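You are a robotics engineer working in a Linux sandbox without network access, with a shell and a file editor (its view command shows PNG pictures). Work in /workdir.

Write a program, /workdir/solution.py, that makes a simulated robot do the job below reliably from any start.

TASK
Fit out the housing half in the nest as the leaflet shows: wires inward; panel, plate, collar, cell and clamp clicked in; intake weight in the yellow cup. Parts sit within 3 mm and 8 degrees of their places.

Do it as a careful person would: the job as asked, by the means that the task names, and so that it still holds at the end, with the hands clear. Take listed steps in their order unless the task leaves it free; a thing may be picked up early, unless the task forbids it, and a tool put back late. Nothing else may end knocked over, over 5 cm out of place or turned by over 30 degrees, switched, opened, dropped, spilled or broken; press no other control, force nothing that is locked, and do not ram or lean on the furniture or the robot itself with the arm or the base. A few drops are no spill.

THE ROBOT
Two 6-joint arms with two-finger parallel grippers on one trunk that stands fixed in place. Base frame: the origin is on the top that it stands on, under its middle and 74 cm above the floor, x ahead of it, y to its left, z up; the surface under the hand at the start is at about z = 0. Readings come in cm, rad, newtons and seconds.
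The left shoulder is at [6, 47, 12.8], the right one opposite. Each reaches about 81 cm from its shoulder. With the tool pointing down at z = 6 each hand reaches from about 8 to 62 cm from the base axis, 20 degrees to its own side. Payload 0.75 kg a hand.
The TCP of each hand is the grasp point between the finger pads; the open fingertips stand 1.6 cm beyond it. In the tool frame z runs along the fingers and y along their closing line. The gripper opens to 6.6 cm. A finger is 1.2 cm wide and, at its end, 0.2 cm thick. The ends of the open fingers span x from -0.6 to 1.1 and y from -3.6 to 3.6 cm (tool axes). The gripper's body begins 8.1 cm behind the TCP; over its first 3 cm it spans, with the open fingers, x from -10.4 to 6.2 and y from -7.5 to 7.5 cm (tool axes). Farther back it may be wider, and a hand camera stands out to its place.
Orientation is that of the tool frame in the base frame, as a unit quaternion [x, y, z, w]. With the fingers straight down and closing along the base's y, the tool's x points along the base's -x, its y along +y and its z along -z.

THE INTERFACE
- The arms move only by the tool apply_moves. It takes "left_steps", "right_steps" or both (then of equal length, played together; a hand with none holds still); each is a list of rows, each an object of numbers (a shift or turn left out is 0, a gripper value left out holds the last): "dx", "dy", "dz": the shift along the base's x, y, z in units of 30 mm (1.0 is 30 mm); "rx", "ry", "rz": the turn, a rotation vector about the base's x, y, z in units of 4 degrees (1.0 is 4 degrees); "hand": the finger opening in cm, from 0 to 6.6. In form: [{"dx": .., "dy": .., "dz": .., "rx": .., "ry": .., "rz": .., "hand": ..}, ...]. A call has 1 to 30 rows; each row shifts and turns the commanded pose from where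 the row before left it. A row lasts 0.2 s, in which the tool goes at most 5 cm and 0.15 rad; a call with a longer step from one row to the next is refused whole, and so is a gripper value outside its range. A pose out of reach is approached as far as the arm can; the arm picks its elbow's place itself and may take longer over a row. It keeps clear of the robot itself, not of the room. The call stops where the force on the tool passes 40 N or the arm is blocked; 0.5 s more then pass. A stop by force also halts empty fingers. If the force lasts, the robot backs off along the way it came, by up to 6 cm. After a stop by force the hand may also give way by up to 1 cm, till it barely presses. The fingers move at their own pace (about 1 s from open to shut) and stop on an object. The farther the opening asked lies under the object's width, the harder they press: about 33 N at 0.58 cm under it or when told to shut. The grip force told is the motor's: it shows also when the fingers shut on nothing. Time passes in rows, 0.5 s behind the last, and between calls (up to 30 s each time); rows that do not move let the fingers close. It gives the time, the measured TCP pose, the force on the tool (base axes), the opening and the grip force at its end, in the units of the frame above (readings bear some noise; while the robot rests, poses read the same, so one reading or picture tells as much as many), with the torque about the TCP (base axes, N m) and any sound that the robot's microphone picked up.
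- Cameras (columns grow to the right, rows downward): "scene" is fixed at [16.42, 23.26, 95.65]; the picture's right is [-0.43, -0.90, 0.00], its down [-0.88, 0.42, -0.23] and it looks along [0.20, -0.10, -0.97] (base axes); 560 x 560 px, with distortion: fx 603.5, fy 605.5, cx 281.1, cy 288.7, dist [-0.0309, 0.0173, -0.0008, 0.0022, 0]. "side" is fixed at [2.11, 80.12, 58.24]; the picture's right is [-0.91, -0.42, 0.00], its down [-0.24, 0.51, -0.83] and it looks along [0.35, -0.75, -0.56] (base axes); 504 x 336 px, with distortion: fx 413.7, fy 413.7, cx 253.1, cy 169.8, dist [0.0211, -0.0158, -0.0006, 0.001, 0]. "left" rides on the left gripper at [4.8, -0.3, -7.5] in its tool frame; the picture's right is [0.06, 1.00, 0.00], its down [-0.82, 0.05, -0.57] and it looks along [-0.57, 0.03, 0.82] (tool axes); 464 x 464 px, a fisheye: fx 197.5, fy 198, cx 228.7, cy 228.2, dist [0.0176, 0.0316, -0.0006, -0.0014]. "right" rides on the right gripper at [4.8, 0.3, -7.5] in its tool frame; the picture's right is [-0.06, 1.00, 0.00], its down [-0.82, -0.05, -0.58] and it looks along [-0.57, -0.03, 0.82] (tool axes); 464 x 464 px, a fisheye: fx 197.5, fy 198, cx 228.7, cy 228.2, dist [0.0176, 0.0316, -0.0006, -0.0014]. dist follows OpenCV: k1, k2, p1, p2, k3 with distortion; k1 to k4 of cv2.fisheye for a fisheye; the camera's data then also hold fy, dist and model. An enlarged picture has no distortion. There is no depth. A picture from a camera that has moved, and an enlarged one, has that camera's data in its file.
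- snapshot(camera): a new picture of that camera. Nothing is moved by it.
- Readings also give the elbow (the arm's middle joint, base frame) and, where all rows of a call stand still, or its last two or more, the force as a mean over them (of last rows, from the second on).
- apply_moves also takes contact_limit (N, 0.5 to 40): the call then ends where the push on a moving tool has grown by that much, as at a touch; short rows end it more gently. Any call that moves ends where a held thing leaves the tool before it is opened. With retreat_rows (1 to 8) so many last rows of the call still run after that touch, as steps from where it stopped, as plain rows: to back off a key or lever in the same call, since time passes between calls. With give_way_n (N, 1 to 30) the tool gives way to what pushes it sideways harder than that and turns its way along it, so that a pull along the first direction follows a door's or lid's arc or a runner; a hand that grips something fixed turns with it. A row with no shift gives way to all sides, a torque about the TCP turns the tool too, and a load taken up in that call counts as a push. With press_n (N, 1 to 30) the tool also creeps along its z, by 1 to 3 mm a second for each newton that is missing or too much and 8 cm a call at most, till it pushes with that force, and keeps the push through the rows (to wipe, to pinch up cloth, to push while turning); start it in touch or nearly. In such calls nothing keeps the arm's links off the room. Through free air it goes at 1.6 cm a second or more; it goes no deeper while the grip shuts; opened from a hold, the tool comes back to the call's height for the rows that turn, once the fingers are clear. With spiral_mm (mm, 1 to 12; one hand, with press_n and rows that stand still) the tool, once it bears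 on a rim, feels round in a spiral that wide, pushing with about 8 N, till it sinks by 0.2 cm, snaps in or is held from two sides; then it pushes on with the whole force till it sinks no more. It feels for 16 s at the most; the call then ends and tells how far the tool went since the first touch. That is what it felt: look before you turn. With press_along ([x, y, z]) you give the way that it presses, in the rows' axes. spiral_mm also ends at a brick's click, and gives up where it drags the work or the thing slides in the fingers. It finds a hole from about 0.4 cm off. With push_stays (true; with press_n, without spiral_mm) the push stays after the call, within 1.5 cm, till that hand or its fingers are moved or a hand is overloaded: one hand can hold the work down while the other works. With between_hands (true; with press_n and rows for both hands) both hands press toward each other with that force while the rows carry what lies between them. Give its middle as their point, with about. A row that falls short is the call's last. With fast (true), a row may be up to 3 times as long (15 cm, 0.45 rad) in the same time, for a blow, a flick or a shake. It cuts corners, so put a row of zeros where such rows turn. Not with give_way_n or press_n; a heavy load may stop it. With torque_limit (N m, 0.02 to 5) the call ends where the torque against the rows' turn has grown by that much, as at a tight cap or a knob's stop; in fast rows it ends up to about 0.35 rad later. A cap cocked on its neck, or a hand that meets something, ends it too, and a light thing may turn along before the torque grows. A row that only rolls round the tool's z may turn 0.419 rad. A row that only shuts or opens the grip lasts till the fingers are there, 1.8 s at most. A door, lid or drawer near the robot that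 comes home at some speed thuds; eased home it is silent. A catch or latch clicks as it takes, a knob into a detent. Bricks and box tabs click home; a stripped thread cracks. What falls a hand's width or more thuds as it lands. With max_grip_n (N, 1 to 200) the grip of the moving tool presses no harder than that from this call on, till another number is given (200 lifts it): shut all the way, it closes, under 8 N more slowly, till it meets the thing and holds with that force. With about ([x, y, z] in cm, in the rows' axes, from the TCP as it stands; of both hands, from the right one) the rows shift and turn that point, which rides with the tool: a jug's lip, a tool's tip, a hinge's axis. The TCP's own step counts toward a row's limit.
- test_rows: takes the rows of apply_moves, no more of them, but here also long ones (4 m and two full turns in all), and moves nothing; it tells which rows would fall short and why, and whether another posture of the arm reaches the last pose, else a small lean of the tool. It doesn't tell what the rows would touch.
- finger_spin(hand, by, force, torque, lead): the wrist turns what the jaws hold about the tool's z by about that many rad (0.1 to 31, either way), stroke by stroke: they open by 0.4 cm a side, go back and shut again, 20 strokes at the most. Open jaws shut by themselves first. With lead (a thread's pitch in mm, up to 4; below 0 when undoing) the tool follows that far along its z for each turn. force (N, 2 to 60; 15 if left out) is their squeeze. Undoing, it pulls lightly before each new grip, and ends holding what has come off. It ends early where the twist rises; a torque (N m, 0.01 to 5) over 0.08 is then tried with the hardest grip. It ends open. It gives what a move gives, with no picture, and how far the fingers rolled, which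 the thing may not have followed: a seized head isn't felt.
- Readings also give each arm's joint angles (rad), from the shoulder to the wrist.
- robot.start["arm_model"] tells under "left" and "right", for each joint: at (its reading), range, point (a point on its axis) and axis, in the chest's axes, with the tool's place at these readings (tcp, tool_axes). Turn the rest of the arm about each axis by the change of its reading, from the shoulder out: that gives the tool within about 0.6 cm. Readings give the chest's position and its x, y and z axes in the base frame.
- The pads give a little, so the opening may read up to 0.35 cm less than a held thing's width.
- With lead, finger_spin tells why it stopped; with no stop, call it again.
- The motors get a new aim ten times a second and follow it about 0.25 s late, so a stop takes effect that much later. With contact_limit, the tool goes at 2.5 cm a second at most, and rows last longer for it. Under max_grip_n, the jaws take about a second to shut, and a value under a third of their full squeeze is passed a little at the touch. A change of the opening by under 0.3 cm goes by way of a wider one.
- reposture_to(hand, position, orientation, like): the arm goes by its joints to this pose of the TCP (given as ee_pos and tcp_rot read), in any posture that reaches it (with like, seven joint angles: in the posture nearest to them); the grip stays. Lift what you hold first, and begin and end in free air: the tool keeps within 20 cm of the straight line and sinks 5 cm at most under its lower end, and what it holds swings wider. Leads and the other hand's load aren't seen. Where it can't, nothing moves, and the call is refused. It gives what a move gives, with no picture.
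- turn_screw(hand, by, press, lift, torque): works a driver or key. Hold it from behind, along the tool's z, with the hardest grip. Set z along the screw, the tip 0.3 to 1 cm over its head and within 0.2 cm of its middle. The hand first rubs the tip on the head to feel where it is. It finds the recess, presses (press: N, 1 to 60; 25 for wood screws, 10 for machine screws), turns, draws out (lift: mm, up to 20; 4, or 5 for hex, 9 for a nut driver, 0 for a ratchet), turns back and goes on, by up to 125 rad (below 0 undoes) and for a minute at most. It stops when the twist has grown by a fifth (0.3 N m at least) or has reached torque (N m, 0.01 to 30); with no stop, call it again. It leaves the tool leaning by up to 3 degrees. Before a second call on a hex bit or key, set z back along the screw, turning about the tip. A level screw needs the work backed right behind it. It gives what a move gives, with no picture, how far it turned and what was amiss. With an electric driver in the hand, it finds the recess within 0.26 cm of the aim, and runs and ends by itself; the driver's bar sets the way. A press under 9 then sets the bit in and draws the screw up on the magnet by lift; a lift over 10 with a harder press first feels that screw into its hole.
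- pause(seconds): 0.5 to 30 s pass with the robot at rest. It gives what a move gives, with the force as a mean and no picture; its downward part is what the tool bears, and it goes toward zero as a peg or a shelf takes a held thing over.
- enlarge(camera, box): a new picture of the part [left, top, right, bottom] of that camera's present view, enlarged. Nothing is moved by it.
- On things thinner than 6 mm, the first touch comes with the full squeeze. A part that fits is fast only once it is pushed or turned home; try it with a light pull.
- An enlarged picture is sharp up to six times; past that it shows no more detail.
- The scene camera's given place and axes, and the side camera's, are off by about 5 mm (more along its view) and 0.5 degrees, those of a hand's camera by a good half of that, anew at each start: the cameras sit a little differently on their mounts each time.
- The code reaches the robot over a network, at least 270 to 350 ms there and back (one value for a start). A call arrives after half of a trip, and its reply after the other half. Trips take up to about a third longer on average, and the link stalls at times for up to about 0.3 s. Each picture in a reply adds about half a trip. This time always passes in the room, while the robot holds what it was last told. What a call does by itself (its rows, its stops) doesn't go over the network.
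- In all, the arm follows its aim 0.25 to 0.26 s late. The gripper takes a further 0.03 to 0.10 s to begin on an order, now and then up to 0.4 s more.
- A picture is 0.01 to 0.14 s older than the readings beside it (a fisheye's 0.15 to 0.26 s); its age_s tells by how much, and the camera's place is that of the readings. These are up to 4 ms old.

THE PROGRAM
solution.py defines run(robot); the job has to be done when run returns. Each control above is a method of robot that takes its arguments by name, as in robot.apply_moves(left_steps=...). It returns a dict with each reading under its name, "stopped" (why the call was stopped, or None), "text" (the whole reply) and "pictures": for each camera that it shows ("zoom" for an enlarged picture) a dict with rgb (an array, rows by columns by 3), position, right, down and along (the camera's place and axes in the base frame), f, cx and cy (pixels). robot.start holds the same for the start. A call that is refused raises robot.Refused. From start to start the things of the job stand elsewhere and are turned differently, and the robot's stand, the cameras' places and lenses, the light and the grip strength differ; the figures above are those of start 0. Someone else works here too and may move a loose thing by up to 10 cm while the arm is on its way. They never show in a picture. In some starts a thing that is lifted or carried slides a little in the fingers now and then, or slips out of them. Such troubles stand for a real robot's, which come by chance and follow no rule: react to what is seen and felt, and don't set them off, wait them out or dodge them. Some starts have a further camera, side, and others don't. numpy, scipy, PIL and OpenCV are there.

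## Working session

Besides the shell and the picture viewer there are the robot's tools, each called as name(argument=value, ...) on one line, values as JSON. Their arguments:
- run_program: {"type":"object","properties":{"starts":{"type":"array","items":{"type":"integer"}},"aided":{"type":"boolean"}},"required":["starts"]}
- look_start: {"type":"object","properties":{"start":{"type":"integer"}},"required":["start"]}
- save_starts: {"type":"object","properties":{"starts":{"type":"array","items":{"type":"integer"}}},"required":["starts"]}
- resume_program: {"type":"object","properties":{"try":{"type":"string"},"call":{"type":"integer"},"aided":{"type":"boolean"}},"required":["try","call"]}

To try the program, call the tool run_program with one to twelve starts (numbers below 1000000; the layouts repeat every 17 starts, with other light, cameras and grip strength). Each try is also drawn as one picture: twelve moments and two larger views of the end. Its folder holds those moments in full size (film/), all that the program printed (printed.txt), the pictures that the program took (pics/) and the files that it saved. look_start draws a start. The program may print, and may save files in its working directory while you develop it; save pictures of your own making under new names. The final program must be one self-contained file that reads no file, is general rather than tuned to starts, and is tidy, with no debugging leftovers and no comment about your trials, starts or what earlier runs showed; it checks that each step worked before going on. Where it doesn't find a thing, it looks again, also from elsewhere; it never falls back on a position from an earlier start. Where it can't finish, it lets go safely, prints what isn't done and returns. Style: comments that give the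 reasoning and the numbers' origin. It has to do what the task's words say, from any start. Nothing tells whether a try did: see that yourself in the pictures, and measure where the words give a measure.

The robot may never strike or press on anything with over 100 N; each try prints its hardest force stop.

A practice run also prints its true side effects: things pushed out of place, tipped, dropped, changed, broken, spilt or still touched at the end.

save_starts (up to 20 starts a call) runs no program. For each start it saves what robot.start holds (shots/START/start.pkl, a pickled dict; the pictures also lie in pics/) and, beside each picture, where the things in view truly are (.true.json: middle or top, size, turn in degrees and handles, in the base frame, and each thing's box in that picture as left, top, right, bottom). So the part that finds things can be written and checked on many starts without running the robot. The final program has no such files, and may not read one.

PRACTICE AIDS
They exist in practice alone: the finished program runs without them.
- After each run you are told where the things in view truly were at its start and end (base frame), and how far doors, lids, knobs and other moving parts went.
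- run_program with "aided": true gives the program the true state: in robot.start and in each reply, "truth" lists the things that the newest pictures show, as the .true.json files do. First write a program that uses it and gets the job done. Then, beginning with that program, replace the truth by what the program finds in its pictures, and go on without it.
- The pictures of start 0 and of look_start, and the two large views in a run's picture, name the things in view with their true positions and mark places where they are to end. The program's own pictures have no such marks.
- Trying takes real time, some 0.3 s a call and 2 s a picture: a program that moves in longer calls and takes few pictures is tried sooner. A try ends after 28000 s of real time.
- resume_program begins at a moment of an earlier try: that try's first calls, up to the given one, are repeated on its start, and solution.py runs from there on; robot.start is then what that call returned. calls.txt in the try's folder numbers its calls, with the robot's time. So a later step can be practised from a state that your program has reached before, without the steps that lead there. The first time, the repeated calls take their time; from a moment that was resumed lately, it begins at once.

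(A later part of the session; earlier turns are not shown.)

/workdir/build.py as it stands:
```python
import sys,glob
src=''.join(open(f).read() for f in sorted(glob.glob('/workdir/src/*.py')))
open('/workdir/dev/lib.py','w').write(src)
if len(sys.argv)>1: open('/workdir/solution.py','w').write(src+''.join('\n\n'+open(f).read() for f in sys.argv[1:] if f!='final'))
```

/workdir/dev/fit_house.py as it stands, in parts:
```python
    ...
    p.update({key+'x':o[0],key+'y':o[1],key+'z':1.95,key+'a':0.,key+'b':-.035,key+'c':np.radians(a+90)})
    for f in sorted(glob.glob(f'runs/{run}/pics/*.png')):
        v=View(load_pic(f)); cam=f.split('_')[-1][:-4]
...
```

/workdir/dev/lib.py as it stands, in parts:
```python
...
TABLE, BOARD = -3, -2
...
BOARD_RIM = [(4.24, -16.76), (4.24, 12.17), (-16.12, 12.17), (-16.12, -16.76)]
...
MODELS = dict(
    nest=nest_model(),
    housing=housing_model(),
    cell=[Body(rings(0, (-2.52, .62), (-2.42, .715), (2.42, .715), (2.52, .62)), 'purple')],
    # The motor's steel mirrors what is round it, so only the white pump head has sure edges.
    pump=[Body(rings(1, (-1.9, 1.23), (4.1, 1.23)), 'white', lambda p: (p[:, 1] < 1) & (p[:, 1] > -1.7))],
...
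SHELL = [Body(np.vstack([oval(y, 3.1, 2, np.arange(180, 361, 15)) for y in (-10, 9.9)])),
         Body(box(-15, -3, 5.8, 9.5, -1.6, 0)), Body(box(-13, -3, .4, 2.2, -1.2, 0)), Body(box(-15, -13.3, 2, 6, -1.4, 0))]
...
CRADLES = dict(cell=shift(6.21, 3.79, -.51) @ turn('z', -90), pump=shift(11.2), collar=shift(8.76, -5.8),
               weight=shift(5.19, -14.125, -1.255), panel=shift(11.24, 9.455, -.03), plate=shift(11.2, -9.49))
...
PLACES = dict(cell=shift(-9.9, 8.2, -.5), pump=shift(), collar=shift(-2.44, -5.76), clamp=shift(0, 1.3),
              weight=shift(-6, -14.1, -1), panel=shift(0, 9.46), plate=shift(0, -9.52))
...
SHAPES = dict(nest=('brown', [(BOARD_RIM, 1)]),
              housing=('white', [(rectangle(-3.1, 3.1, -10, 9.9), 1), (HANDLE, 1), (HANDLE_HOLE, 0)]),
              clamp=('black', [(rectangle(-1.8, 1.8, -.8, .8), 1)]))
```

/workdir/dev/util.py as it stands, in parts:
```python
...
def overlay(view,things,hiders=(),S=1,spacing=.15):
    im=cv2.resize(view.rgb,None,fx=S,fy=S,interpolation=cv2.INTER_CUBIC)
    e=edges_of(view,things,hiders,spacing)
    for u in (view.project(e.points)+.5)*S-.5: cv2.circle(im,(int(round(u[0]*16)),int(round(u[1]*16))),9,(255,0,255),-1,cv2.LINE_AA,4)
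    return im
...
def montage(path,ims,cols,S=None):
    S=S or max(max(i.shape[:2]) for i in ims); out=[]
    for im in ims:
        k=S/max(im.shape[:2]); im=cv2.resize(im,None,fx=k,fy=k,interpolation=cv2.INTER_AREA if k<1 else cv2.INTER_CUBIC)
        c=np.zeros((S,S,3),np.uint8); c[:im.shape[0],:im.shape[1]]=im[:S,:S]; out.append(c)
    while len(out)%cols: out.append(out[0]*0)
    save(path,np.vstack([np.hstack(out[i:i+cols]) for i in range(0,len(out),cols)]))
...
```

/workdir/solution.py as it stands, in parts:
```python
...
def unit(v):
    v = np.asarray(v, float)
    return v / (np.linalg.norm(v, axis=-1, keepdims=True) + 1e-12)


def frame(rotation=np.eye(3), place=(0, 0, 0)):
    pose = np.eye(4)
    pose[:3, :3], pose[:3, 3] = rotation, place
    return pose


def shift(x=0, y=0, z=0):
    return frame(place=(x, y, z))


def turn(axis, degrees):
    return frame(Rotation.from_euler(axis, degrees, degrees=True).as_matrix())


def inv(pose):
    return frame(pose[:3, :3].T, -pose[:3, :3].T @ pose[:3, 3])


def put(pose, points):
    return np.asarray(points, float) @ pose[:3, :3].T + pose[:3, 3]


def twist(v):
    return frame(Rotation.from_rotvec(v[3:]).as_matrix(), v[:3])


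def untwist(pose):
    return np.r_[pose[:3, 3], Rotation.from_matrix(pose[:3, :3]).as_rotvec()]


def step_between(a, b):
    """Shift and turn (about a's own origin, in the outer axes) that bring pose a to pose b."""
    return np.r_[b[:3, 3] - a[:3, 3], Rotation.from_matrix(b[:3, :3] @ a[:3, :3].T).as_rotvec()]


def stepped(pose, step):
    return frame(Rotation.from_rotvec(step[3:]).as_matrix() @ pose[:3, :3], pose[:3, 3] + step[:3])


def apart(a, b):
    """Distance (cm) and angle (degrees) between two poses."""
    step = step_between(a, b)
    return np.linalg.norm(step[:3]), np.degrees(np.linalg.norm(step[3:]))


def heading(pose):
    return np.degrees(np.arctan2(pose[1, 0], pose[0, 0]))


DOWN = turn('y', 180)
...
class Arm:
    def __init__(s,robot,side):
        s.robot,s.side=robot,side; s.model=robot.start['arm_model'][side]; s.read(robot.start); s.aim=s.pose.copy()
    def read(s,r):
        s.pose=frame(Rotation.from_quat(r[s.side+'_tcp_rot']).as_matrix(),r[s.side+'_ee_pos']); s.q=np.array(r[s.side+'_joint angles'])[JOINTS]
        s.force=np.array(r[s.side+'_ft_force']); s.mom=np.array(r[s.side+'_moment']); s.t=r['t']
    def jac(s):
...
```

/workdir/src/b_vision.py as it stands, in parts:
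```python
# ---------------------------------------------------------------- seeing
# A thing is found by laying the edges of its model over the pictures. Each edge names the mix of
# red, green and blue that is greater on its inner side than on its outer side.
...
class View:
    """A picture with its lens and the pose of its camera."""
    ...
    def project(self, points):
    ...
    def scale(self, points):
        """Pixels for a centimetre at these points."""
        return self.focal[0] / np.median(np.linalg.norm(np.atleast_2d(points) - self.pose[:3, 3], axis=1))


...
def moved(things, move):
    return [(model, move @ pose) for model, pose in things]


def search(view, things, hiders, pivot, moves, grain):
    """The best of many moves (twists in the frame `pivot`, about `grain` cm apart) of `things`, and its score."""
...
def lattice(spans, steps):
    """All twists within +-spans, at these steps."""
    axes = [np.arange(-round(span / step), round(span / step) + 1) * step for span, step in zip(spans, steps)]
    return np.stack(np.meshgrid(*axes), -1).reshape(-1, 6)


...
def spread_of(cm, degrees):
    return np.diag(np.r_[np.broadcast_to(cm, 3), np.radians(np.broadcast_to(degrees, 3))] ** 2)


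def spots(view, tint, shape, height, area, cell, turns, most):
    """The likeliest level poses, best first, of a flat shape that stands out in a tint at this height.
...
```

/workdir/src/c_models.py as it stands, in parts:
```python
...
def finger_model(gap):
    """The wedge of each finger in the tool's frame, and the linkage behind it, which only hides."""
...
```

View /workdir/tmp/m.png

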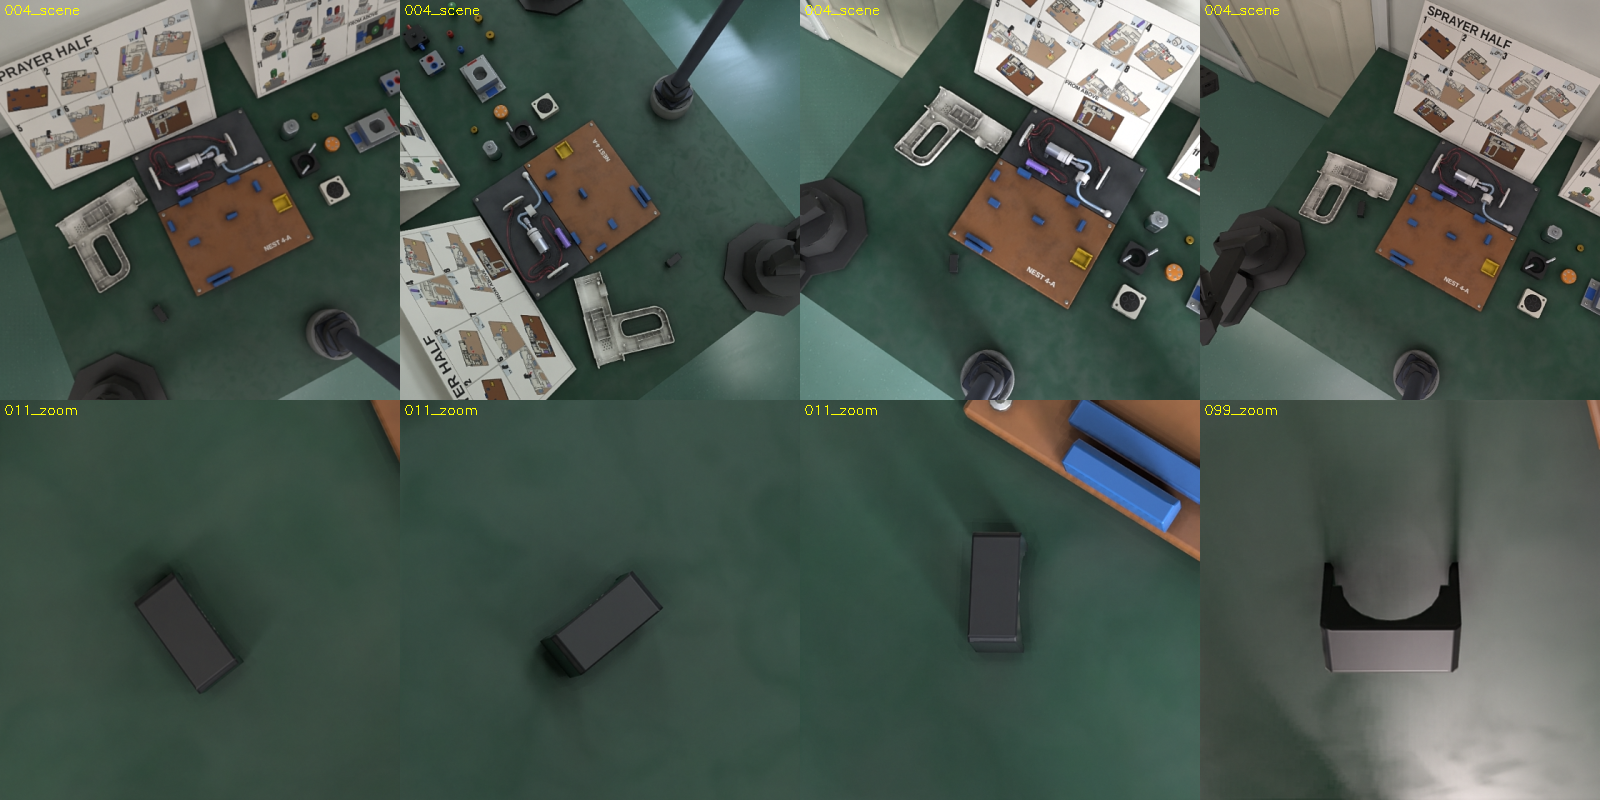

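```bash
cd /workdir; cat > src/d_arm.py <<'E'


# ---------------------------------------------------------------- moving
JOINTS = [0, 1, 3, 4, 5, 6]  # the readings list seven angles; the third is a dummy
# Half the dead band that friction gives each joint (rad), from slow sweeps to and fro. A wobble of
# this size that dies away leaves every joint in the middle of its band, where it no longer creeps.
PLAY = np.array([4, 16, -18, 6, 9, 4]) * 1e-3


class Arm:
    """One arm. Its readings are some degrees off, so it keeps an estimate of that error (an offset for
    each joint and one for the tool) that every look improves; all poses here are in the nest's frame."""

    def __init__(self, robot, side):
        self.robot, self.side = robot, side
        self.model = robot.start['arm_model'][side]
        self.chest_axes = np.transpose(robot.start['chest axes'])
        self.note(robot.start)
        self.aim, self.sag = self.read.copy(), np.zeros(6)
        self.told_mount = inv(self.read) @ View(robot.start['pictures'][side]).told
        self.mount = self.told_mount
        self.base = np.eye(4)
        self.error = np.zeros(12)
        self.doubt = np.diag(np.r_[np.radians([1, 1.5, 1.5, 3, 3, 3]), .6, .6, .6, np.radians([1, 1, 1])] ** 2)

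    def note(self, reply):
        own = {key[len(self.side) + 1:]: value for key, value in reply.items() if key.startswith(self.side)}
        self.read = frame(Rotation.from_quat(own['tcp_rot']).as_matrix(), own['ee_pos'])
        self.angles = np.array(own['joint angles'])[JOINTS]
        self.gap, self.force = own['finger_gap'], np.array(own['ft_force'])

    def chain(self, angles):
        """The tool's pose (up to a fixed shift) and its Jacobian at these joint angles."""
        pose, axes = frame(self.chest_axes), []
        for joint, angle in zip(JOINTS, angles):
            axis, point = unit(self.model['axis'][joint]), np.array(self.model['point'][joint])
            axes.append((pose[:3, :3] @ axis, put(pose, point)))
            pose = pose @ shift(*point) @ twist(np.r_[0, 0, 0, axis * (angle - self.model['at'][joint])]) @ shift(*-point)
        tool = pose @ frame(np.transpose(self.model['tool_axes']), self.model['tcp'])
        return tool, np.array([np.r_[np.cross(axis, tool[:3, 3] - point), axis] for axis, point in axes]).T

    def effect(self, angles):
        """How the twelve errors move the tool."""
        return np.hstack([self.chain(angles)[1], np.eye(6)])

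    @property
    def pose(self):
        return self.base @ stepped(self.read, self.effect(self.angles) @ self.error)

    def reading_for(self, pose):
        """What the arm will read, and its joint angles, when the tool is truly at this pose."""
        angles, offset = self.angles, step_between(self.chain(self.angles)[0], self.read)
        for _ in range(40):
            reading = stepped(inv(self.base) @ pose, -self.effect(angles) @ self.error)
            tool, jacobian = self.chain(angles)
            step = np.linalg.solve(jacobian, step_between(stepped(tool, offset), reading))
            angles = angles + step / max(1, np.abs(step).max() / .2)
            if np.abs(step).max() < 1e-4:
                break
        return reading, angles

    def learn(self, pose, spread):
        """A Kalman step: the tool was seen at this pose, with this covariance (base axes, prior included)."""
        effect = self.effect(self.angles)
        prior = effect @ self.doubt @ effect.T
        gain = self.doubt @ effect.T @ np.linalg.inv(prior)
        self.doubt = self.doubt - gain @ (prior - spread) @ gain.T
        for _ in range(2):
            self.error = self.error + gain @ step_between(inv(self.base) @ self.pose, inv(self.base) @ pose)

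    def play(self, aims, hand=None, **options):
        """Command these poses, one a row."""
        for first in range(0, len(aims), 30):
            rows, before = [], self.read
            for aim in aims[first:first + 30]:
                step, self.aim = step_between(self.aim, aim), aim
                rows.append(dict(zip(('dx', 'dy', 'dz', 'rx', 'ry', 'rz'), [*step[:3] / 3, *np.degrees(step[3:]) / 4])))
            if hand is not None:
                rows[0]['hand'] = hand
            reply = self.robot.apply_moves(**{self.side + '_steps': rows}, **options)
            self.note(reply)
            # The error drifts as the arm moves: about 1 mm and 0.2 degrees in 3 cm.
            cm, degrees = apart(before, self.read)
            self.doubt[6:, 6:] += spread_of(np.sqrt(.002 + .002 * cm + .0005 * degrees), np.sqrt(.03 + .01 * cm + .004 * degrees))
            if reply['stopped'] or 'out of reach' in reply['text']:
                self.aim = stepped(self.read, self.sag)
                break
        return reply

    def move(self, *goals, speed=10, wobble=0., **options):
        """Go straight from goal to goal at `speed` cm/s; with `wobble`, shake the friction out at the end."""
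        aims = [self.aim]
        for goal in goals:
            reading, angles = self.reading_for(goal)
            start = aims[-1]
            step = step_between(start, stepped(reading, self.sag))
            rows = int(max(np.linalg.norm(step[:3]), 16 * np.linalg.norm(step[3:])) / (.2 * speed)) + 1
            aims += [stepped(start, step * (row + 1) / rows) for row in range(rows)]
        if wobble:
            swing = self.chain(angles)[1] @ PLAY * wobble
            aims += [stepped(aims[-1], swing * size) for size in np.repeat(np.linspace(1, 0, 9) * (-1) ** np.arange(9), 2)]
        reply = self.play(aims[1:], **options)
        if wobble and not reply['stopped']:
            self.sag = step_between(self.read, self.aim)
        return reply

    def settle(self, goal, within=.07, **options):
        """Come to rest at a pose in free air. Each try corrects for the sag that the last one showed."""
        for wobble in (1.3, 1.1, 1, 1):
            self.move(goal, wobble=wobble, **options)
            cm, degrees = apart(self.pose, goal)
            if cm < within and degrees < 8 * within:
                break

    def fingers(self, gap, **options):
        return self.play([self.aim] * 2, hand=float(np.clip(gap, 0, 6.6)), **options)

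    def picture(self, box=None):
        """A view of the hand's camera, and where the tool was read at that moment."""
        view = take(self.robot, self.side, box)
        self.read = view.told @ inv(self.told_mount)
        view.pose = self.pose @ self.mount
        return view


def take(robot, camera, box=None):
    if box is None:
        return View(robot.snapshot(camera=camera)['pictures'][camera])
    return View(robot.enlarge(camera=camera, box=box)['pictures']['zoom'])


def box_round(view, point, radius):
    """The square of a view that shows this much (cm) round a point; past six times, enlarging adds nothing."""
    size = np.array(view.rgb.shape[1::-1])
    half = int(np.clip(radius * view.scale(point), size.min() / 12, size.min() / 3))
    middle = np.clip(view.project(point), half, size - half).astype(int)
    return [int(v) for v in (*middle - half, *middle + half)]


def hand(x, y, z, yaw=0, lean=0):
    """A tool pose with the fingers down. With no yaw they close along y and the camera is on the -x side;
    `lean` tips them away from the camera."""
    return shift(x, y, z) @ turn('z', yaw) @ turn('y', -lean) @ DOWN
E
cat > src/e_job.py <<'E'


# ---------------------------------------------------------------- the job
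class Trouble(Exception):
    """A step did not work out."""


# The middle of the fingertips' ends in the tool's frame.
TIP = shift(.3, 0, 1.6)
BENCH = (-30, 25, -35, 50)


class Job:
    def __init__(self, robot):
        self.robot = robot
        self.left, self.right = Arm(robot, 'left'), Arm(robot, 'right')
        self.poses = {}    # where each resting thing was last seen
        self.held = None   # the name of the thing in the hand, and its pose in the tool's frame

    # ------------------------------------------------------------ looking
    def things(self, *names):
        return [(MODELS[name], self.poses[name]) for name in names if name in self.poses]

    def hiders(self, arm=None, but=()):
        """All that may stand in front of an edge, except the things named."""
        poses = dict(self.poses)
        if self.held:
            poses[self.held[0]] = arm.pose @ self.held[1]
        found = [(MODELS[name], pose) for name, pose in poses.items() if name not in (*but, 'nest', 'housing')]
        if 'housing' in poses and 'housing' not in but and (but == ('nest',) or self.held and self.held[0] == 'housing'):
            found.append((SHELL, poses['housing']))
        if arm:
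            found.append((finger_model(arm.gap), arm.pose))
        return found

    def find_nest(self):
        view = take(self.robot, 'scene')
        spot = spots(view, *SHAPES['nest'], 1, (5, 60, -45, 60), .5, range(0, 180, 5), 1)[0] @ shift(z=-BOARD)
        middle = np.mean(BOARD_RIM, 0)
        tries = []
        for pose in (spot, spot @ shift(*2 * middle) @ turn('z', 180)):
            match = fit([view], [(MODELS['nest'], pose)], [], pose, spread_of([1, 1, .7], [.5, .5, 3]), (1.2, .6, .3, .2), spacing=.4)
            tries.append((match.share, match.pose @ pose))
        share, seen = max(tries, key=lambda t: t[0])
        if share < .6:
            raise Trouble('the nest is not in sight')
        # What tilts the nest or lifts it off the table is the camera's own error.
        self.scene_pose = inv(seen) @ view.told
        ray = unit(seen[:3, 3] - view.told[:3, 3])
        place = seen[:3, 3] + ray * (-TABLE - seen[2, 3]) / ray[2]
        self.left.base = self.right.base = inv(shift(*place) @ turn('z', heading(seen)))
        self.poses = dict(nest=np.eye(4), **CRADLES)

    def scene(self, point=None, radius=0):
        """The scene camera's view; with a point, the part round it, enlarged."""
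        if point is None:
            self.wide = view = take(self.robot, 'scene')
        else:
            view = take(self.robot, 'scene', box_round(self.wide, point, radius))
        view.pose = self.scene_pose
        return view

    def find_housing(self):
        view = self.scene()
        pose = spots(view, *SHAPES['housing'], -1.5, BENCH, .4, range(0, 360, 5), 1)[0] @ shift(z=.5)
        match = fit([view], [(MODELS['housing'], pose)], [], pose, spread_of([1, 1, .4], [1, 2, 3]), (.6, .3, .2), spacing=.4)
        self.poses['housing'] = match.pose @ pose
        return match.share > .45

    def look(self, arm, *close_ups):
        """Take pictures from the hand, and learn from them where the hand is. Each close-up is (point, radius)."""
        views = [arm.picture()]
        self.locate(arm, views, coarse=True)
        if close_ups:
            views += [arm.picture(box_round(views[0], np.array(point), radius)) for point, radius in close_ups]
            self.locate(arm, views)
        return views

    def locate(self, arm, views, coarse=False):
        things = self.things('nest', 'housing', 'cell', 'pump', 'panel', 'plate', 'collar', 'weight')
        hiders = [h for h in self.hiders(arm, but=tuple(self.poses))]
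        pivot = frame(arm.base[:3, :3], arm.pose[:3, 3])
        effect = arm.effect(arm.angles)
        if not coarse:
            arm.doubt[6:, 6:] += spread_of(.05, .2)
        prior = effect @ arm.doubt @ effect.T
        move, reaches = np.zeros(6), (.2, .1, .06)
        for view in views:
            view.pose = arm.pose @ arm.mount
        if coarse:
            # Any error of the hand looks much like a turn of its camera, so only turns are tried.
            span = np.clip(3 * np.sqrt(np.trace(prior[3:, 3:]) / 3) + .02, .04, .16)
            eye = views[0].pose
            turned, _ = search(views[0], things, hiders, eye, lattice([0, 0, 0, span, span, .6 * span], [1, 1, 1, .016, .016, .03]), .35)
            move, reaches = untwist(inv(pivot) @ eye @ twist(turned) @ inv(eye) @ pivot), (.7, .45, .3, .15, .1)
        match = fit(views, things, hiders, pivot, prior, reaches, move)
        if match.share > .35:
            arm.learn(inv(match.pose) @ arm.pose, match.spread)
        for view in views:
            view.pose = arm.pose @ arm.mount
        return match.share > .35

    def refit(self, name, arm, views, spread, reaches=(.4, .25, .12, .07)):
        """Measure a resting or held thing anew; the spread is in its own frame."""
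        held = self.held and self.held[0] == name
        pose = arm.pose @ self.held[1] if held else self.poses[name]
        match = fit(views, [(MODELS[name], pose)], self.hiders(arm, but=(name,)), pose, spread, reaches,
                    spacing=.25 if name == 'housing' else .06)
        if held:
            self.held = name, inv(arm.pose) @ match.pose @ pose
        else:
            self.poses[name] = match.pose @ pose
        return match

    def calibrate(self, arm):
        """The camera sits some 3 mm off its told place. The black fingers over the brown board show by how much."""
        for gap in (6.6, 3):
            arm.fingers(gap)
            view = arm.picture()
            view.pose = arm.mount
            view = arm.picture(box_round(view, TIP[:3, 3], 4.8))
            view.pose = pivot = arm.mount
            fingers = [(finger_model(arm.gap), np.eye(4))]
            move, _ = search(view, fingers, [], pivot, lattice([.8, .8, .9, 0, 0, 0], [.1, .1, .3, 1, 1, 1]), .12)
            match = fit([view], fingers, [], pivot, spread_of(.5, .05), (.25, .12, .06, .04), move, .05)
            if match.share > .6:
                arm.mount = inv(match.pose) @ arm.mount
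                return
        raise Trouble('the fingers are not in sight')

    # ------------------------------------------------------------ the steps
    def begin(self):
        # Beside its own shoulder each arm is out of the scene camera's way.
        self.right.move(hand(22, -32, 30), speed=15)
        self.left.move(hand(16, 64, 30, yaw=60), speed=15)
        self.find_nest()
        self.find_housing()
        arm = self.left
        arm.move(hand(-8, 15, 22), hand(-8, -3, 8), speed=15, wobble=1.3)
        self.calibrate(arm)
        self.look(arm)

    def seat_housing(self):
        arm = self.left
        grip = hand(-7.5, 1.27, -1.1) @ inv(TIP)
        arm.move(shift(z=8) @ self.poses['housing'] @ grip, wobble=1.3, hand=4.)
        for height in (2.5, 2.5):
            views = self.look(arm)
            self.refit('housing', arm, views, spread_of([.5, .5, .2], [1, 1, 2]))
            arm.settle(shift(z=height) @ self.poses['housing'] @ grip, .15)
        arm.move(self.poses['housing'] @ grip, speed=4, wobble=1)
        arm.fingers(0)
        self.held = 'housing', inv(arm.pose) @ self.poses.pop('housing')
        arm.move(shift(z=4.5) @ arm.pose, speed=6)
        arm.move(shift(z=3) @ grip, wobble=1.3)
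        for height in (2.2, 1.5):
            views = self.look(arm)
            self.refit('housing', arm, views, spread_of(.3, 3))
            arm.settle(shift(z=height) @ inv(self.held[1]), .1)
        arm.move(inv(self.held[1]), speed=3, wobble=1)
        self.poses['housing'], self.held = arm.pose @ self.held[1], None
        arm.fingers(3.5)
        arm.move(shift(z=6) @ arm.pose, speed=6, wobble=1.3)
        views = self.look(arm)
        self.refit('housing', arm, views, spread_of(.3, 2))
E
cat > dev/tail.py <<'E'
# ---- dev harness: records replies, logs fits
import pickle, copy, time, sys, os
np.set_printoptions(precision=2,suppress=True,linewidth=200)
def show(T): return np.r_[T[:3,3],Rotation.from_matrix(T[:3,:3]).as_euler('xyz',degrees=True)].round(2)
LOG=[]; FITS=[]; N=[0]
def say(*a):
    LOG.append(f'{N[0]:3d} '+' '.join(str(x) for x in a))
def strip(r):
    r=dict(r); r['pictures']={k:{kk:vv for kk,vv in p.items() if kk!='rgb'} for k,p in (r.get('pictures') or {}).items()}; return r
class Rec:
    def __init__(s,robot): s.r=robot; s.start=robot.start; s.Refused=robot.Refused; s.calls=[('start',{},strip(robot.start))]
    def __getattr__(s,name):
        def call(**kw):
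            N[0]+=1
            try: r=getattr(s.r,name)(**kw)
            except s.Refused as e: say('REFUSED',e); s.calls.append((name,kw,str(e))); raise
            s.calls.append((name,kw,strip(r)))
            if name not in('snapshot','enlarge'):
                extra=[l for l in r['text'].split('\n') if l.strip() and not l.startswith(('t:','left_','right_','chest'))]
                if extra or r['stopped']: say('TEXT',r['stopped'],' | '.join(extra)[:300])
            return r
        return call
_fit=fit
def fit(views,things,hiders,pivot,spread,reaches,move=np.zeros(6),spacing=.25):
    m=_fit(views,things,hiders,pivot,spread,reaches,move,spacing)
    names=[next((k for k,v in MODELS.items() if v is t[0]),'fingers') for t in things]
    name='world' if len(names)>1 else names[0]
    FITS.append((N[0],name,[copy.copy(v) for v in views],moved(things,m.pose),list(hiders)))
    say('fit',len(FITS)-1,name,f'{m.share:.2f} n{m.count}',np.r_[m.move[:3],np.degrees(m.move[3:])],'' if name in('world','fingers') else show(m.pose@things[0][1]))
    return m
_settle=Arm.settle
def settle(s,goal,*a,**k):
    n=N[0]; _settle(s,goal,*a,**k); say('settle',N[0]-n,step_between(goal,s.pose)[:3])
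Arm.settle=settle
_fingers=Arm.fingers
def fingers(s,gap,**k):
    r=_fingers(s,gap,**k); say('fingers',s.side,gap,'->',s.gap,r[s.side+'_gripper_force'],'tip',show(s.pose@TIP@DOWN)); return r
Arm.fingers=fingers
def run(robot):
    rec=Rec(robot) if not hasattr(robot,'replay') else robot
    try: main(rec)
    except Exception:
        import traceback; say(traceback.format_exc()); print(traceback.format_exc()[-400:])
    finally:
        if not hasattr(robot,'replay'):
            pickle.dump(rec.calls,open('calls.pkl','wb')); open('log.txt','w').write('\n'.join(LOG)+'\n'); open('used.py','w').write(open('/workdir/solution.py').read())
E
cat > dev/replay.py <<'E'
"""replay.py run_folder [--new] fit_ids... : replays a run offline (with the code it used, or the present solution.py) and draws fits"""
import sys; sys.path.insert(0,'/workdir/dev')
from util import *
def replay(run,new=False,upto=None):
    calls=pickle.load(open(run+'/calls.pkl','rb'))
    g={'__name__':'sol'}; exec(compile(open('/workdir/solution.py' if new else run+'/used.py').read(),'sol','exec'),g)
    files=sorted(glob.glob(run+'/pics/*.png'))
    def fill(i,r):
        r=dict(r); r['pictures']={k:dict(p) for k,p in r['pictures'].items()}
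        for k,p in r['pictures'].items(): p['rgb']=cv2.imread(f'{run}/pics/{i:03d}_{k}.png')[:,:,::-1].copy()
        return r
    class Refused(Exception): pass
    class Stop(BaseException): pass
    class R:
        replay=True; start=fill(0,calls[0][2])
        def __getattr__(s,name):
            if name=='Refused': return Refused
            def call(**kw):
                g['N'][0]+=1; i=g['N'][0]
                if i>=len(calls) or calls[i][0]!=name or (upto is not None and len(g['FITS'])>upto): raise Stop
                if isinstance(calls[i][2],str): raise Refused(calls[i][2])
                return fill(i,calls[i][2])
            return call
    try: g['run'](R())
    except Stop: pass
    return g
def draw(g,ids,S=1):
    ims=[]
    for i in ids:
        i,_,k=str(i).partition('.'); n,name,views,things,hiders=g['FITS'][int(i)]
        for v in (views if not k else [views[int(k)]]):
            im=cv2.resize(v.rgb,None,fx=S,fy=S,interpolation=cv2.INTER_CUBIC); e=g['edges_of'](v,things,hiders,.25 if v.scale(v.pose[:3,3]+v.pose[:3,2]*12)<30 else .12)
            for u in (v.project(e.points)+.5)*S-.5: cv2.circle(im,(int(round(u[0]*16)),int(round(u[1]*16))),9,(255,0,255),-1,cv2.LINE_AA,4)
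            im=im[::-1,::-1].copy(); cv2.putText(im,f'{i} {name} c{n}',(4,14),0,.5,(255,255,0),1); ims.append(im)
    montage('/workdir/tmp/m.png',ims,min(3,len(ims)),520)
if __name__=='__main__':
    a=sys.argv[2:]; new='--new' in a; ids=[x for x in a if x[0]!='-']
    g=replay(sys.argv[1].rstrip('/'),new,max(int(x.split('.')[0]) for x in ids) if ids else None)
    if ids: draw(g,ids,2)
    if '--log' in a: print('\n'.join(g['LOG']))
E
cat > tmp/main.py <<'E'
def main(robot):
    j=Job(robot); j.begin(); j.seat_housing()
E
python3 build.py dev/tail.py tmp/main.py; python3 -c "import solution"
```

```text
(no output)
```

run_program(starts=[0], aided=true)

```text
start 0: the program ran to its end; ended at 103 s after 33 calls; force stops 0; side effects: none; picture: runs/012_start0/film.png
truly, at the start (base frame, cm): bare housing half middle [39.3, 32.5, 0.8], turned -82.0 degrees; leaded pump middle [46.7, 9.7, 3.0], turned -90.0 degrees; piped intake weight middle [40.7, -3.6, 1.7], turned 90.0 degrees; leaded switch panel middle [46.7, 19.4, 3.0], turned -90.0 degrees; leaded lamp plate middle [46.7, 0.5, 3.0], turned -90.0 degrees; leaded battery cell middle [41.7, 13.8, 2.5], turned -180.0 degrees; piped bottle collar middle [44.3, 4.2, 3.0], turned -90.0 degrees; pump clamp middle [19.4, 30.8, 1.3], turned -78.0 degrees; crank case middle [35.5, -13.5, 3.6], turned -90.0 degrees; diaphragm holder middle [27.0, -16.5, 0.7], turned -90.0 degrees; short intake tube middle [41.2, 1.4, 2.0]; large motor middle [44.0, -13.5, 3.2], turned -90.0 degrees; red cell wire middle [43.4, 12.2, 1.7]; black cell wire middle [43.6, 11.7, 1.7]; wobble plate middle [37.0, -21.5, 0.9], turned -90.0 degrees; short feed tube middle [46.9, 5.0, 3.3]
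truly, at the end (base frame, cm): bare housing half middle [29.7, 9.9, 2.0], turned -89.0 degrees; leaded pump middle [46.7, 9.7, 3.0], turned -90.0 degrees; piped intake weight middle [40.7, -3.6, 1.7], turned 90.0 degrees; leaded switch panel middle [46.7, 19.1, 3.0], turned -90.0 degrees; leaded lamp plate middle [46.7, 0.5, 3.0], turned -90.0 degrees; leaded battery cell middle [41.7, 13.8, 2.5], turned -180.0 degrees; piped bottle collar middle [44.3, 4.2, 3.0], turned -90.0 degrees; pump clamp middle [19.4, 30.8, 1.3], turned -78.0 degrees; red cell wire middle [43.4, 12.0, 1.7]; black cell wire middle [43.5, 11.6, 1.7]; short intake tube middle [41.2, 1.4, 2.0]; short feed tube middle [46.9, 5.0, 3.3]; black motor wire middle [48.7, 16.3, 2.1]; red motor wire middle [49.9, 16.5, 1.9]; black lamp wire middle [51.1, 11.0, 1.9]; red lamp wire middle [51.7, 10.9, 1.7]
```

```bash
cd /workdir; cat $(ls -d runs/* | tail -1)/log.txt | cut -c1-220
```

```text
cat: runs/012_start0/log.txt: No such file or directory
```

```bash
cd /workdir; ls -la runs/012_start0 | head -20; cat runs/012_start0/printed.txt | tail -20
```

```text
total 1108
drwxr-xr-x  4 agent agent    4096 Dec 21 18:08 .
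drwxr-xr-x 22 agent agent    4096 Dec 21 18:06 ..
-rw-r--r--  1 agent agent     684 Jan  1  1970 calls.txt
drwxr-xr-x  2 agent agent    4096 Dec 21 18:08 film
-rw-r--r--  1 agent agent 1068187 Jan  1  1970 film.png
drwxr-xr-x  2 agent agent    4096 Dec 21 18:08 pics
-rw-r--r--  1 agent agent       0 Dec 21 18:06 printed.txt
-rw-r--r--  1 agent agent   41592 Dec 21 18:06 solution.py
```

View /workdir/runs/012_start0/film.png

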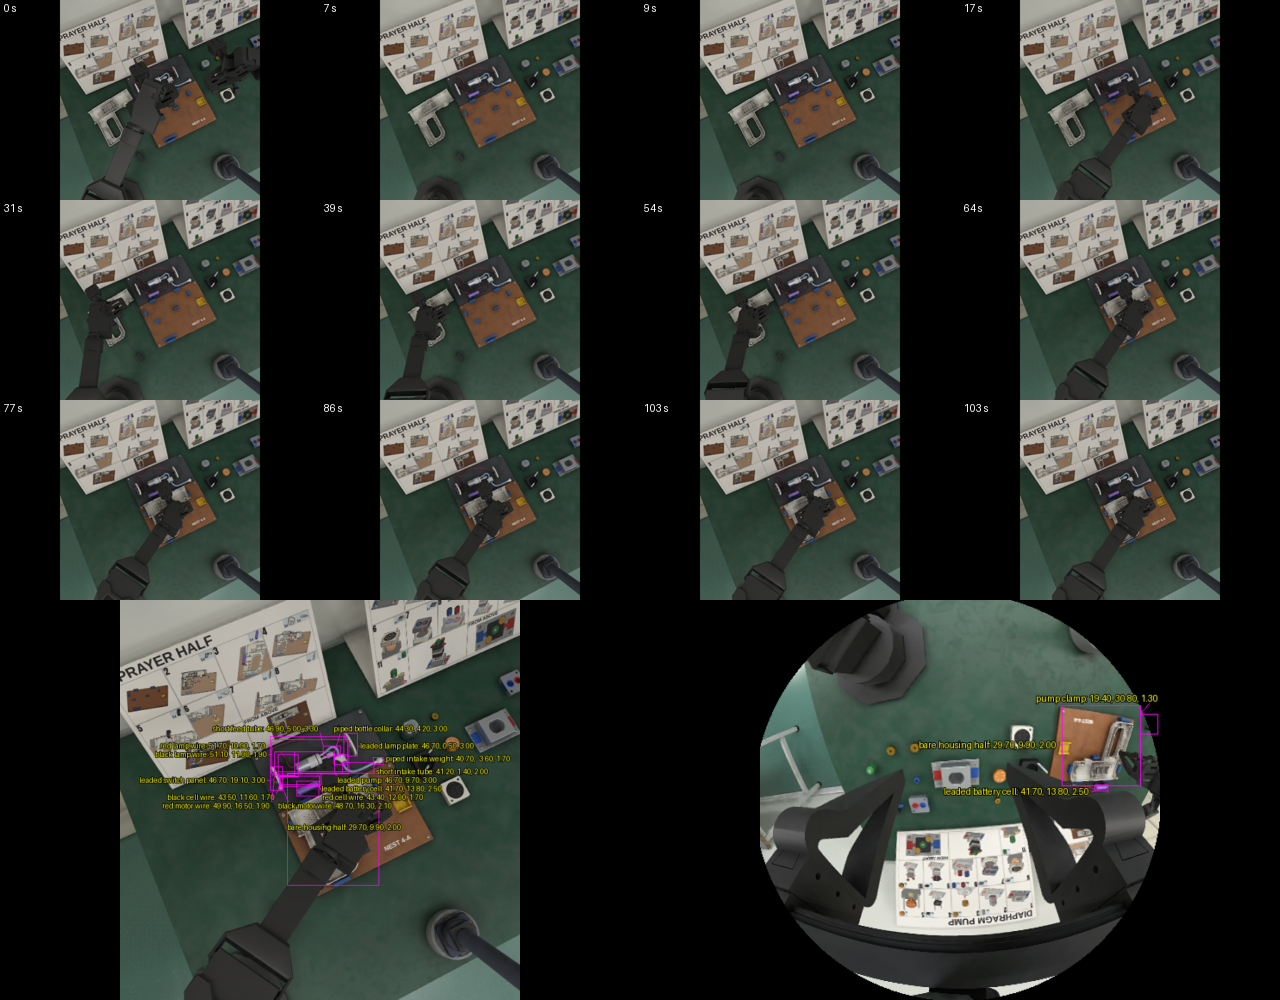

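```bash
cd /workdir; python3 - <<'E'
s=open('dev/tail.py').read()
s=s.replace("if not hasattr(robot,'replay') else robot","if 'REPLAY' not in globals() else robot").replace("if not hasattr(robot,'replay'):","if 'REPLAY' not in globals():").replace("; open('used.py','w').write(open('/workdir/solution.py').read())","")
s+='''
def peek(j,*points,r=5):
    for p in points: j.scene(np.array(p,float),r)
'''
open('dev/tail.py','w').write(s)
s=open('dev/replay.py').read()
s=s.replace("g={'__name__':'sol'}","g={'__name__':'sol','REPLAY':1}").replace("/used.py","/solution.py")
open('dev/replay.py','w').write(s)
s=open('src/e_job.py').read()
s=s.replace("""        arm.move(shift(z=4.5) @ arm.pose, speed=6)
        arm.move(shift(z=3) @ grip, wobble=1.3)""","""        arm.move(shift(z=7) @ arm.pose, speed=6)
        arm.move(shift(z=6) @ grip, shift(z=3) @ grip, wobble=1.3)""")
s+='''
    def pick(self, name, grip, opening, heights=(3, 2), radius=3.5, spread=spread_of(.2, 3), squeeze=0):
        arm = self.left
        arm.move(shift(z=heights[0] + 3) @ self.poses[name] @ grip, shift(z=heights[0]) @ self.poses[name] @ grip, wobble=1.3, hand=opening)
        for height in heights[1:]:
            views = self.look(arm, (self.poses[name][:3, 3], radius))
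            self.refit(name, arm, views, spread)
            arm.settle(shift(z=height) @ self.poses[name] @ grip, .1)
        arm.move(self.poses[name] @ grip, speed=3, wobble=1)
        arm.fingers(squeeze)
        self.held = name, inv(arm.pose) @ self.poses.pop(name)

    def bring(self, name, goal, heights, radius=3.5):
        arm = self.left
        for height in heights:
            views = self.look(arm, ((arm.pose @ self.held[1])[:3, 3] - [0, 0, 1], radius))
            self.refit('housing', arm, views, spread_of([.1, .1, .02], [.2, .2, .5]), (.15, .1, .06))
            self.refit(name, arm, views, spread_of(.15, 4))
            arm.settle(shift(z=height) @ self.poses['housing'] @ goal @ inv(self.held[1]))

    def let_go(self, wider=.8):
        arm = self.left
        name = self.held[0]
        self.poses[name], self.held = arm.pose @ self.held[1], None
        arm.fingers(arm.gap + wider)

    def check(self, name, radius=3.5):
        arm = self.left
        views = self.look(arm, (self.poses[name][:3, 3], radius))
        return self.refit(name, arm, views, spread_of(.3, 5))
'''
open('src/e_job.py','w').write(s)
E
cat > tmp/main.py <<'E'
def main(robot):
    j=Job(robot); j.begin(); j.seat_housing(); a=j.left
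    a.move(shift(z=4)@a.pose)
    j.pick('cell',hand(0,0,-.3)@inv(TIP),3.2,(3,2,1.5))
    a.move(shift(z=5)@a.pose,speed=5)
    g=j.poses['housing']@PLACES['cell']@inv(j.held[1])
    a.move(shift(z=5)@g,shift(z=2.5)@g,wobble=1.3,speed=6)
    j.bring('cell',PLACES['cell'],(1.8,.7))
    j.let_go(.6); a.move(shift(z=3)@a.pose,speed=4,wobble=1); j.poses['cell']=j.poses['housing']@PLACES['cell']
    j.check('cell')
    a.fingers(.5)
    top=j.poses['cell'][:3,3]+[0,0,.7]
    a.settle(hand(*top+[0,0,.4])@inv(TIP))
    for d in (.3,.6,1,1.5,2):
        a.move(hand(*top-[0,0,d])@inv(TIP),speed=2); say('press',d,show(a.pose@TIP@DOWN),a.force)
    a.move(hand(*top+[0,0,3])@inv(TIP),speed=4,wobble=1,hand=4.)
    j.check('cell')
    a.move(hand(-10,30,20)); j.scene(); peek(j,(-9,8,0),(0,8,0),r=7)
E
python3 build.py dev/tail.py tmp/main.py; cat > L <<'E'
#!/bin/bash
# L [from_call] [run]: log of the last run
d=${2:-$(ls -d /workdir/runs/* | tail -1)}; awk -v n=${1:-0} '$1>=n || $1!~/^[0-9]+$/' $d/log.txt | sed 's/  */ /g; s/\[ /[/g; s/ \]/]/g' | cut -c1-200
E
chmod +x L
```

```text
(no output)
```

run_program(starts=[0], aided=true)

```text
start 0: the program ran to its end; ended at 257 s after 84 calls; force stops 0; side effects: none; picture: runs/013_start0/film.png
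truly, at the start (base frame, cm): bare housing half middle [39.3, 32.5, 0.8], turned -82.0 degrees; leaded pump middle [46.7, 9.7, 3.0], turned -90.0 degrees; piped intake weight middle [40.7, -3.6, 1.7], turned 90.0 degrees; leaded switch panel middle [46.7, 19.4, 3.0], turned -90.0 degrees; leaded lamp plate middle [46.7, 0.5, 3.0], turned -90.0 degrees; leaded battery cell middle [41.7, 13.8, 2.5], turned -180.0 degrees; piped bottle collar middle [44.3, 4.2, 3.0], turned -90.0 degrees; pump clamp middle [19.4, 30.8, 1.3], turned -78.0 degrees; crank case middle [35.5, -13.5, 3.6], turned -90.0 degrees; diaphragm holder middle [27.0, -16.5, 0.7], turned -90.0 degrees; short intake tube middle [41.2, 1.4, 2.0]; large motor middle [44.0, -13.5, 3.2], turned -90.0 degrees; red cell wire middle [43.4, 12.2, 1.7]; black cell wire middle [43.6, 11.7, 1.7]; wobble plate middle [37.0, -21.5, 0.9], turned -90.0 degrees; short feed tube middle [46.9, 5.0, 3.3]
truly, at the end (base frame, cm): bare housing half middle [29.3, 10.4, 2.1], turned -94.0 degrees; leaded pump middle [46.7, 9.7, 3.0], turned -90.0 degrees; piped intake weight middle [40.7, -3.6, 1.7], turned 90.0 degrees; leaded switch panel middle [46.7, 19.4, 3.0], turned -90.0 degrees; leaded lamp plate middle [46.7, 0.5, 3.0], turned -90.0 degrees; leaded battery cell middle [25.9, 18.9, 2.5], turned -97.0 degrees; piped bottle collar middle [44.3, 4.2, 3.0], turned -90.0 degrees; pump clamp middle [19.4, 30.8, 1.3], turned -78.0 degrees; red cell wire middle [37.4, 17.9, 2.8]; black cell wire middle [37.8, 16.8, 2.9]; diaphragm holder middle [27.0, -16.5, 0.7], turned -90.0 degrees; wobble plate middle [37.0, -21.5, 0.9], turned -90.0 degrees; crank case middle [35.5, -13.5, 3.6], turned -90.0 degrees; valve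 plate middle [44.5, -43.5, 0.6], turned -90.0 degrees; black motor wire middle [48.7, 16.5, 2.2]; brass cam middle [45.0, -21.5, 0.6], turned -90.0 degrees
```

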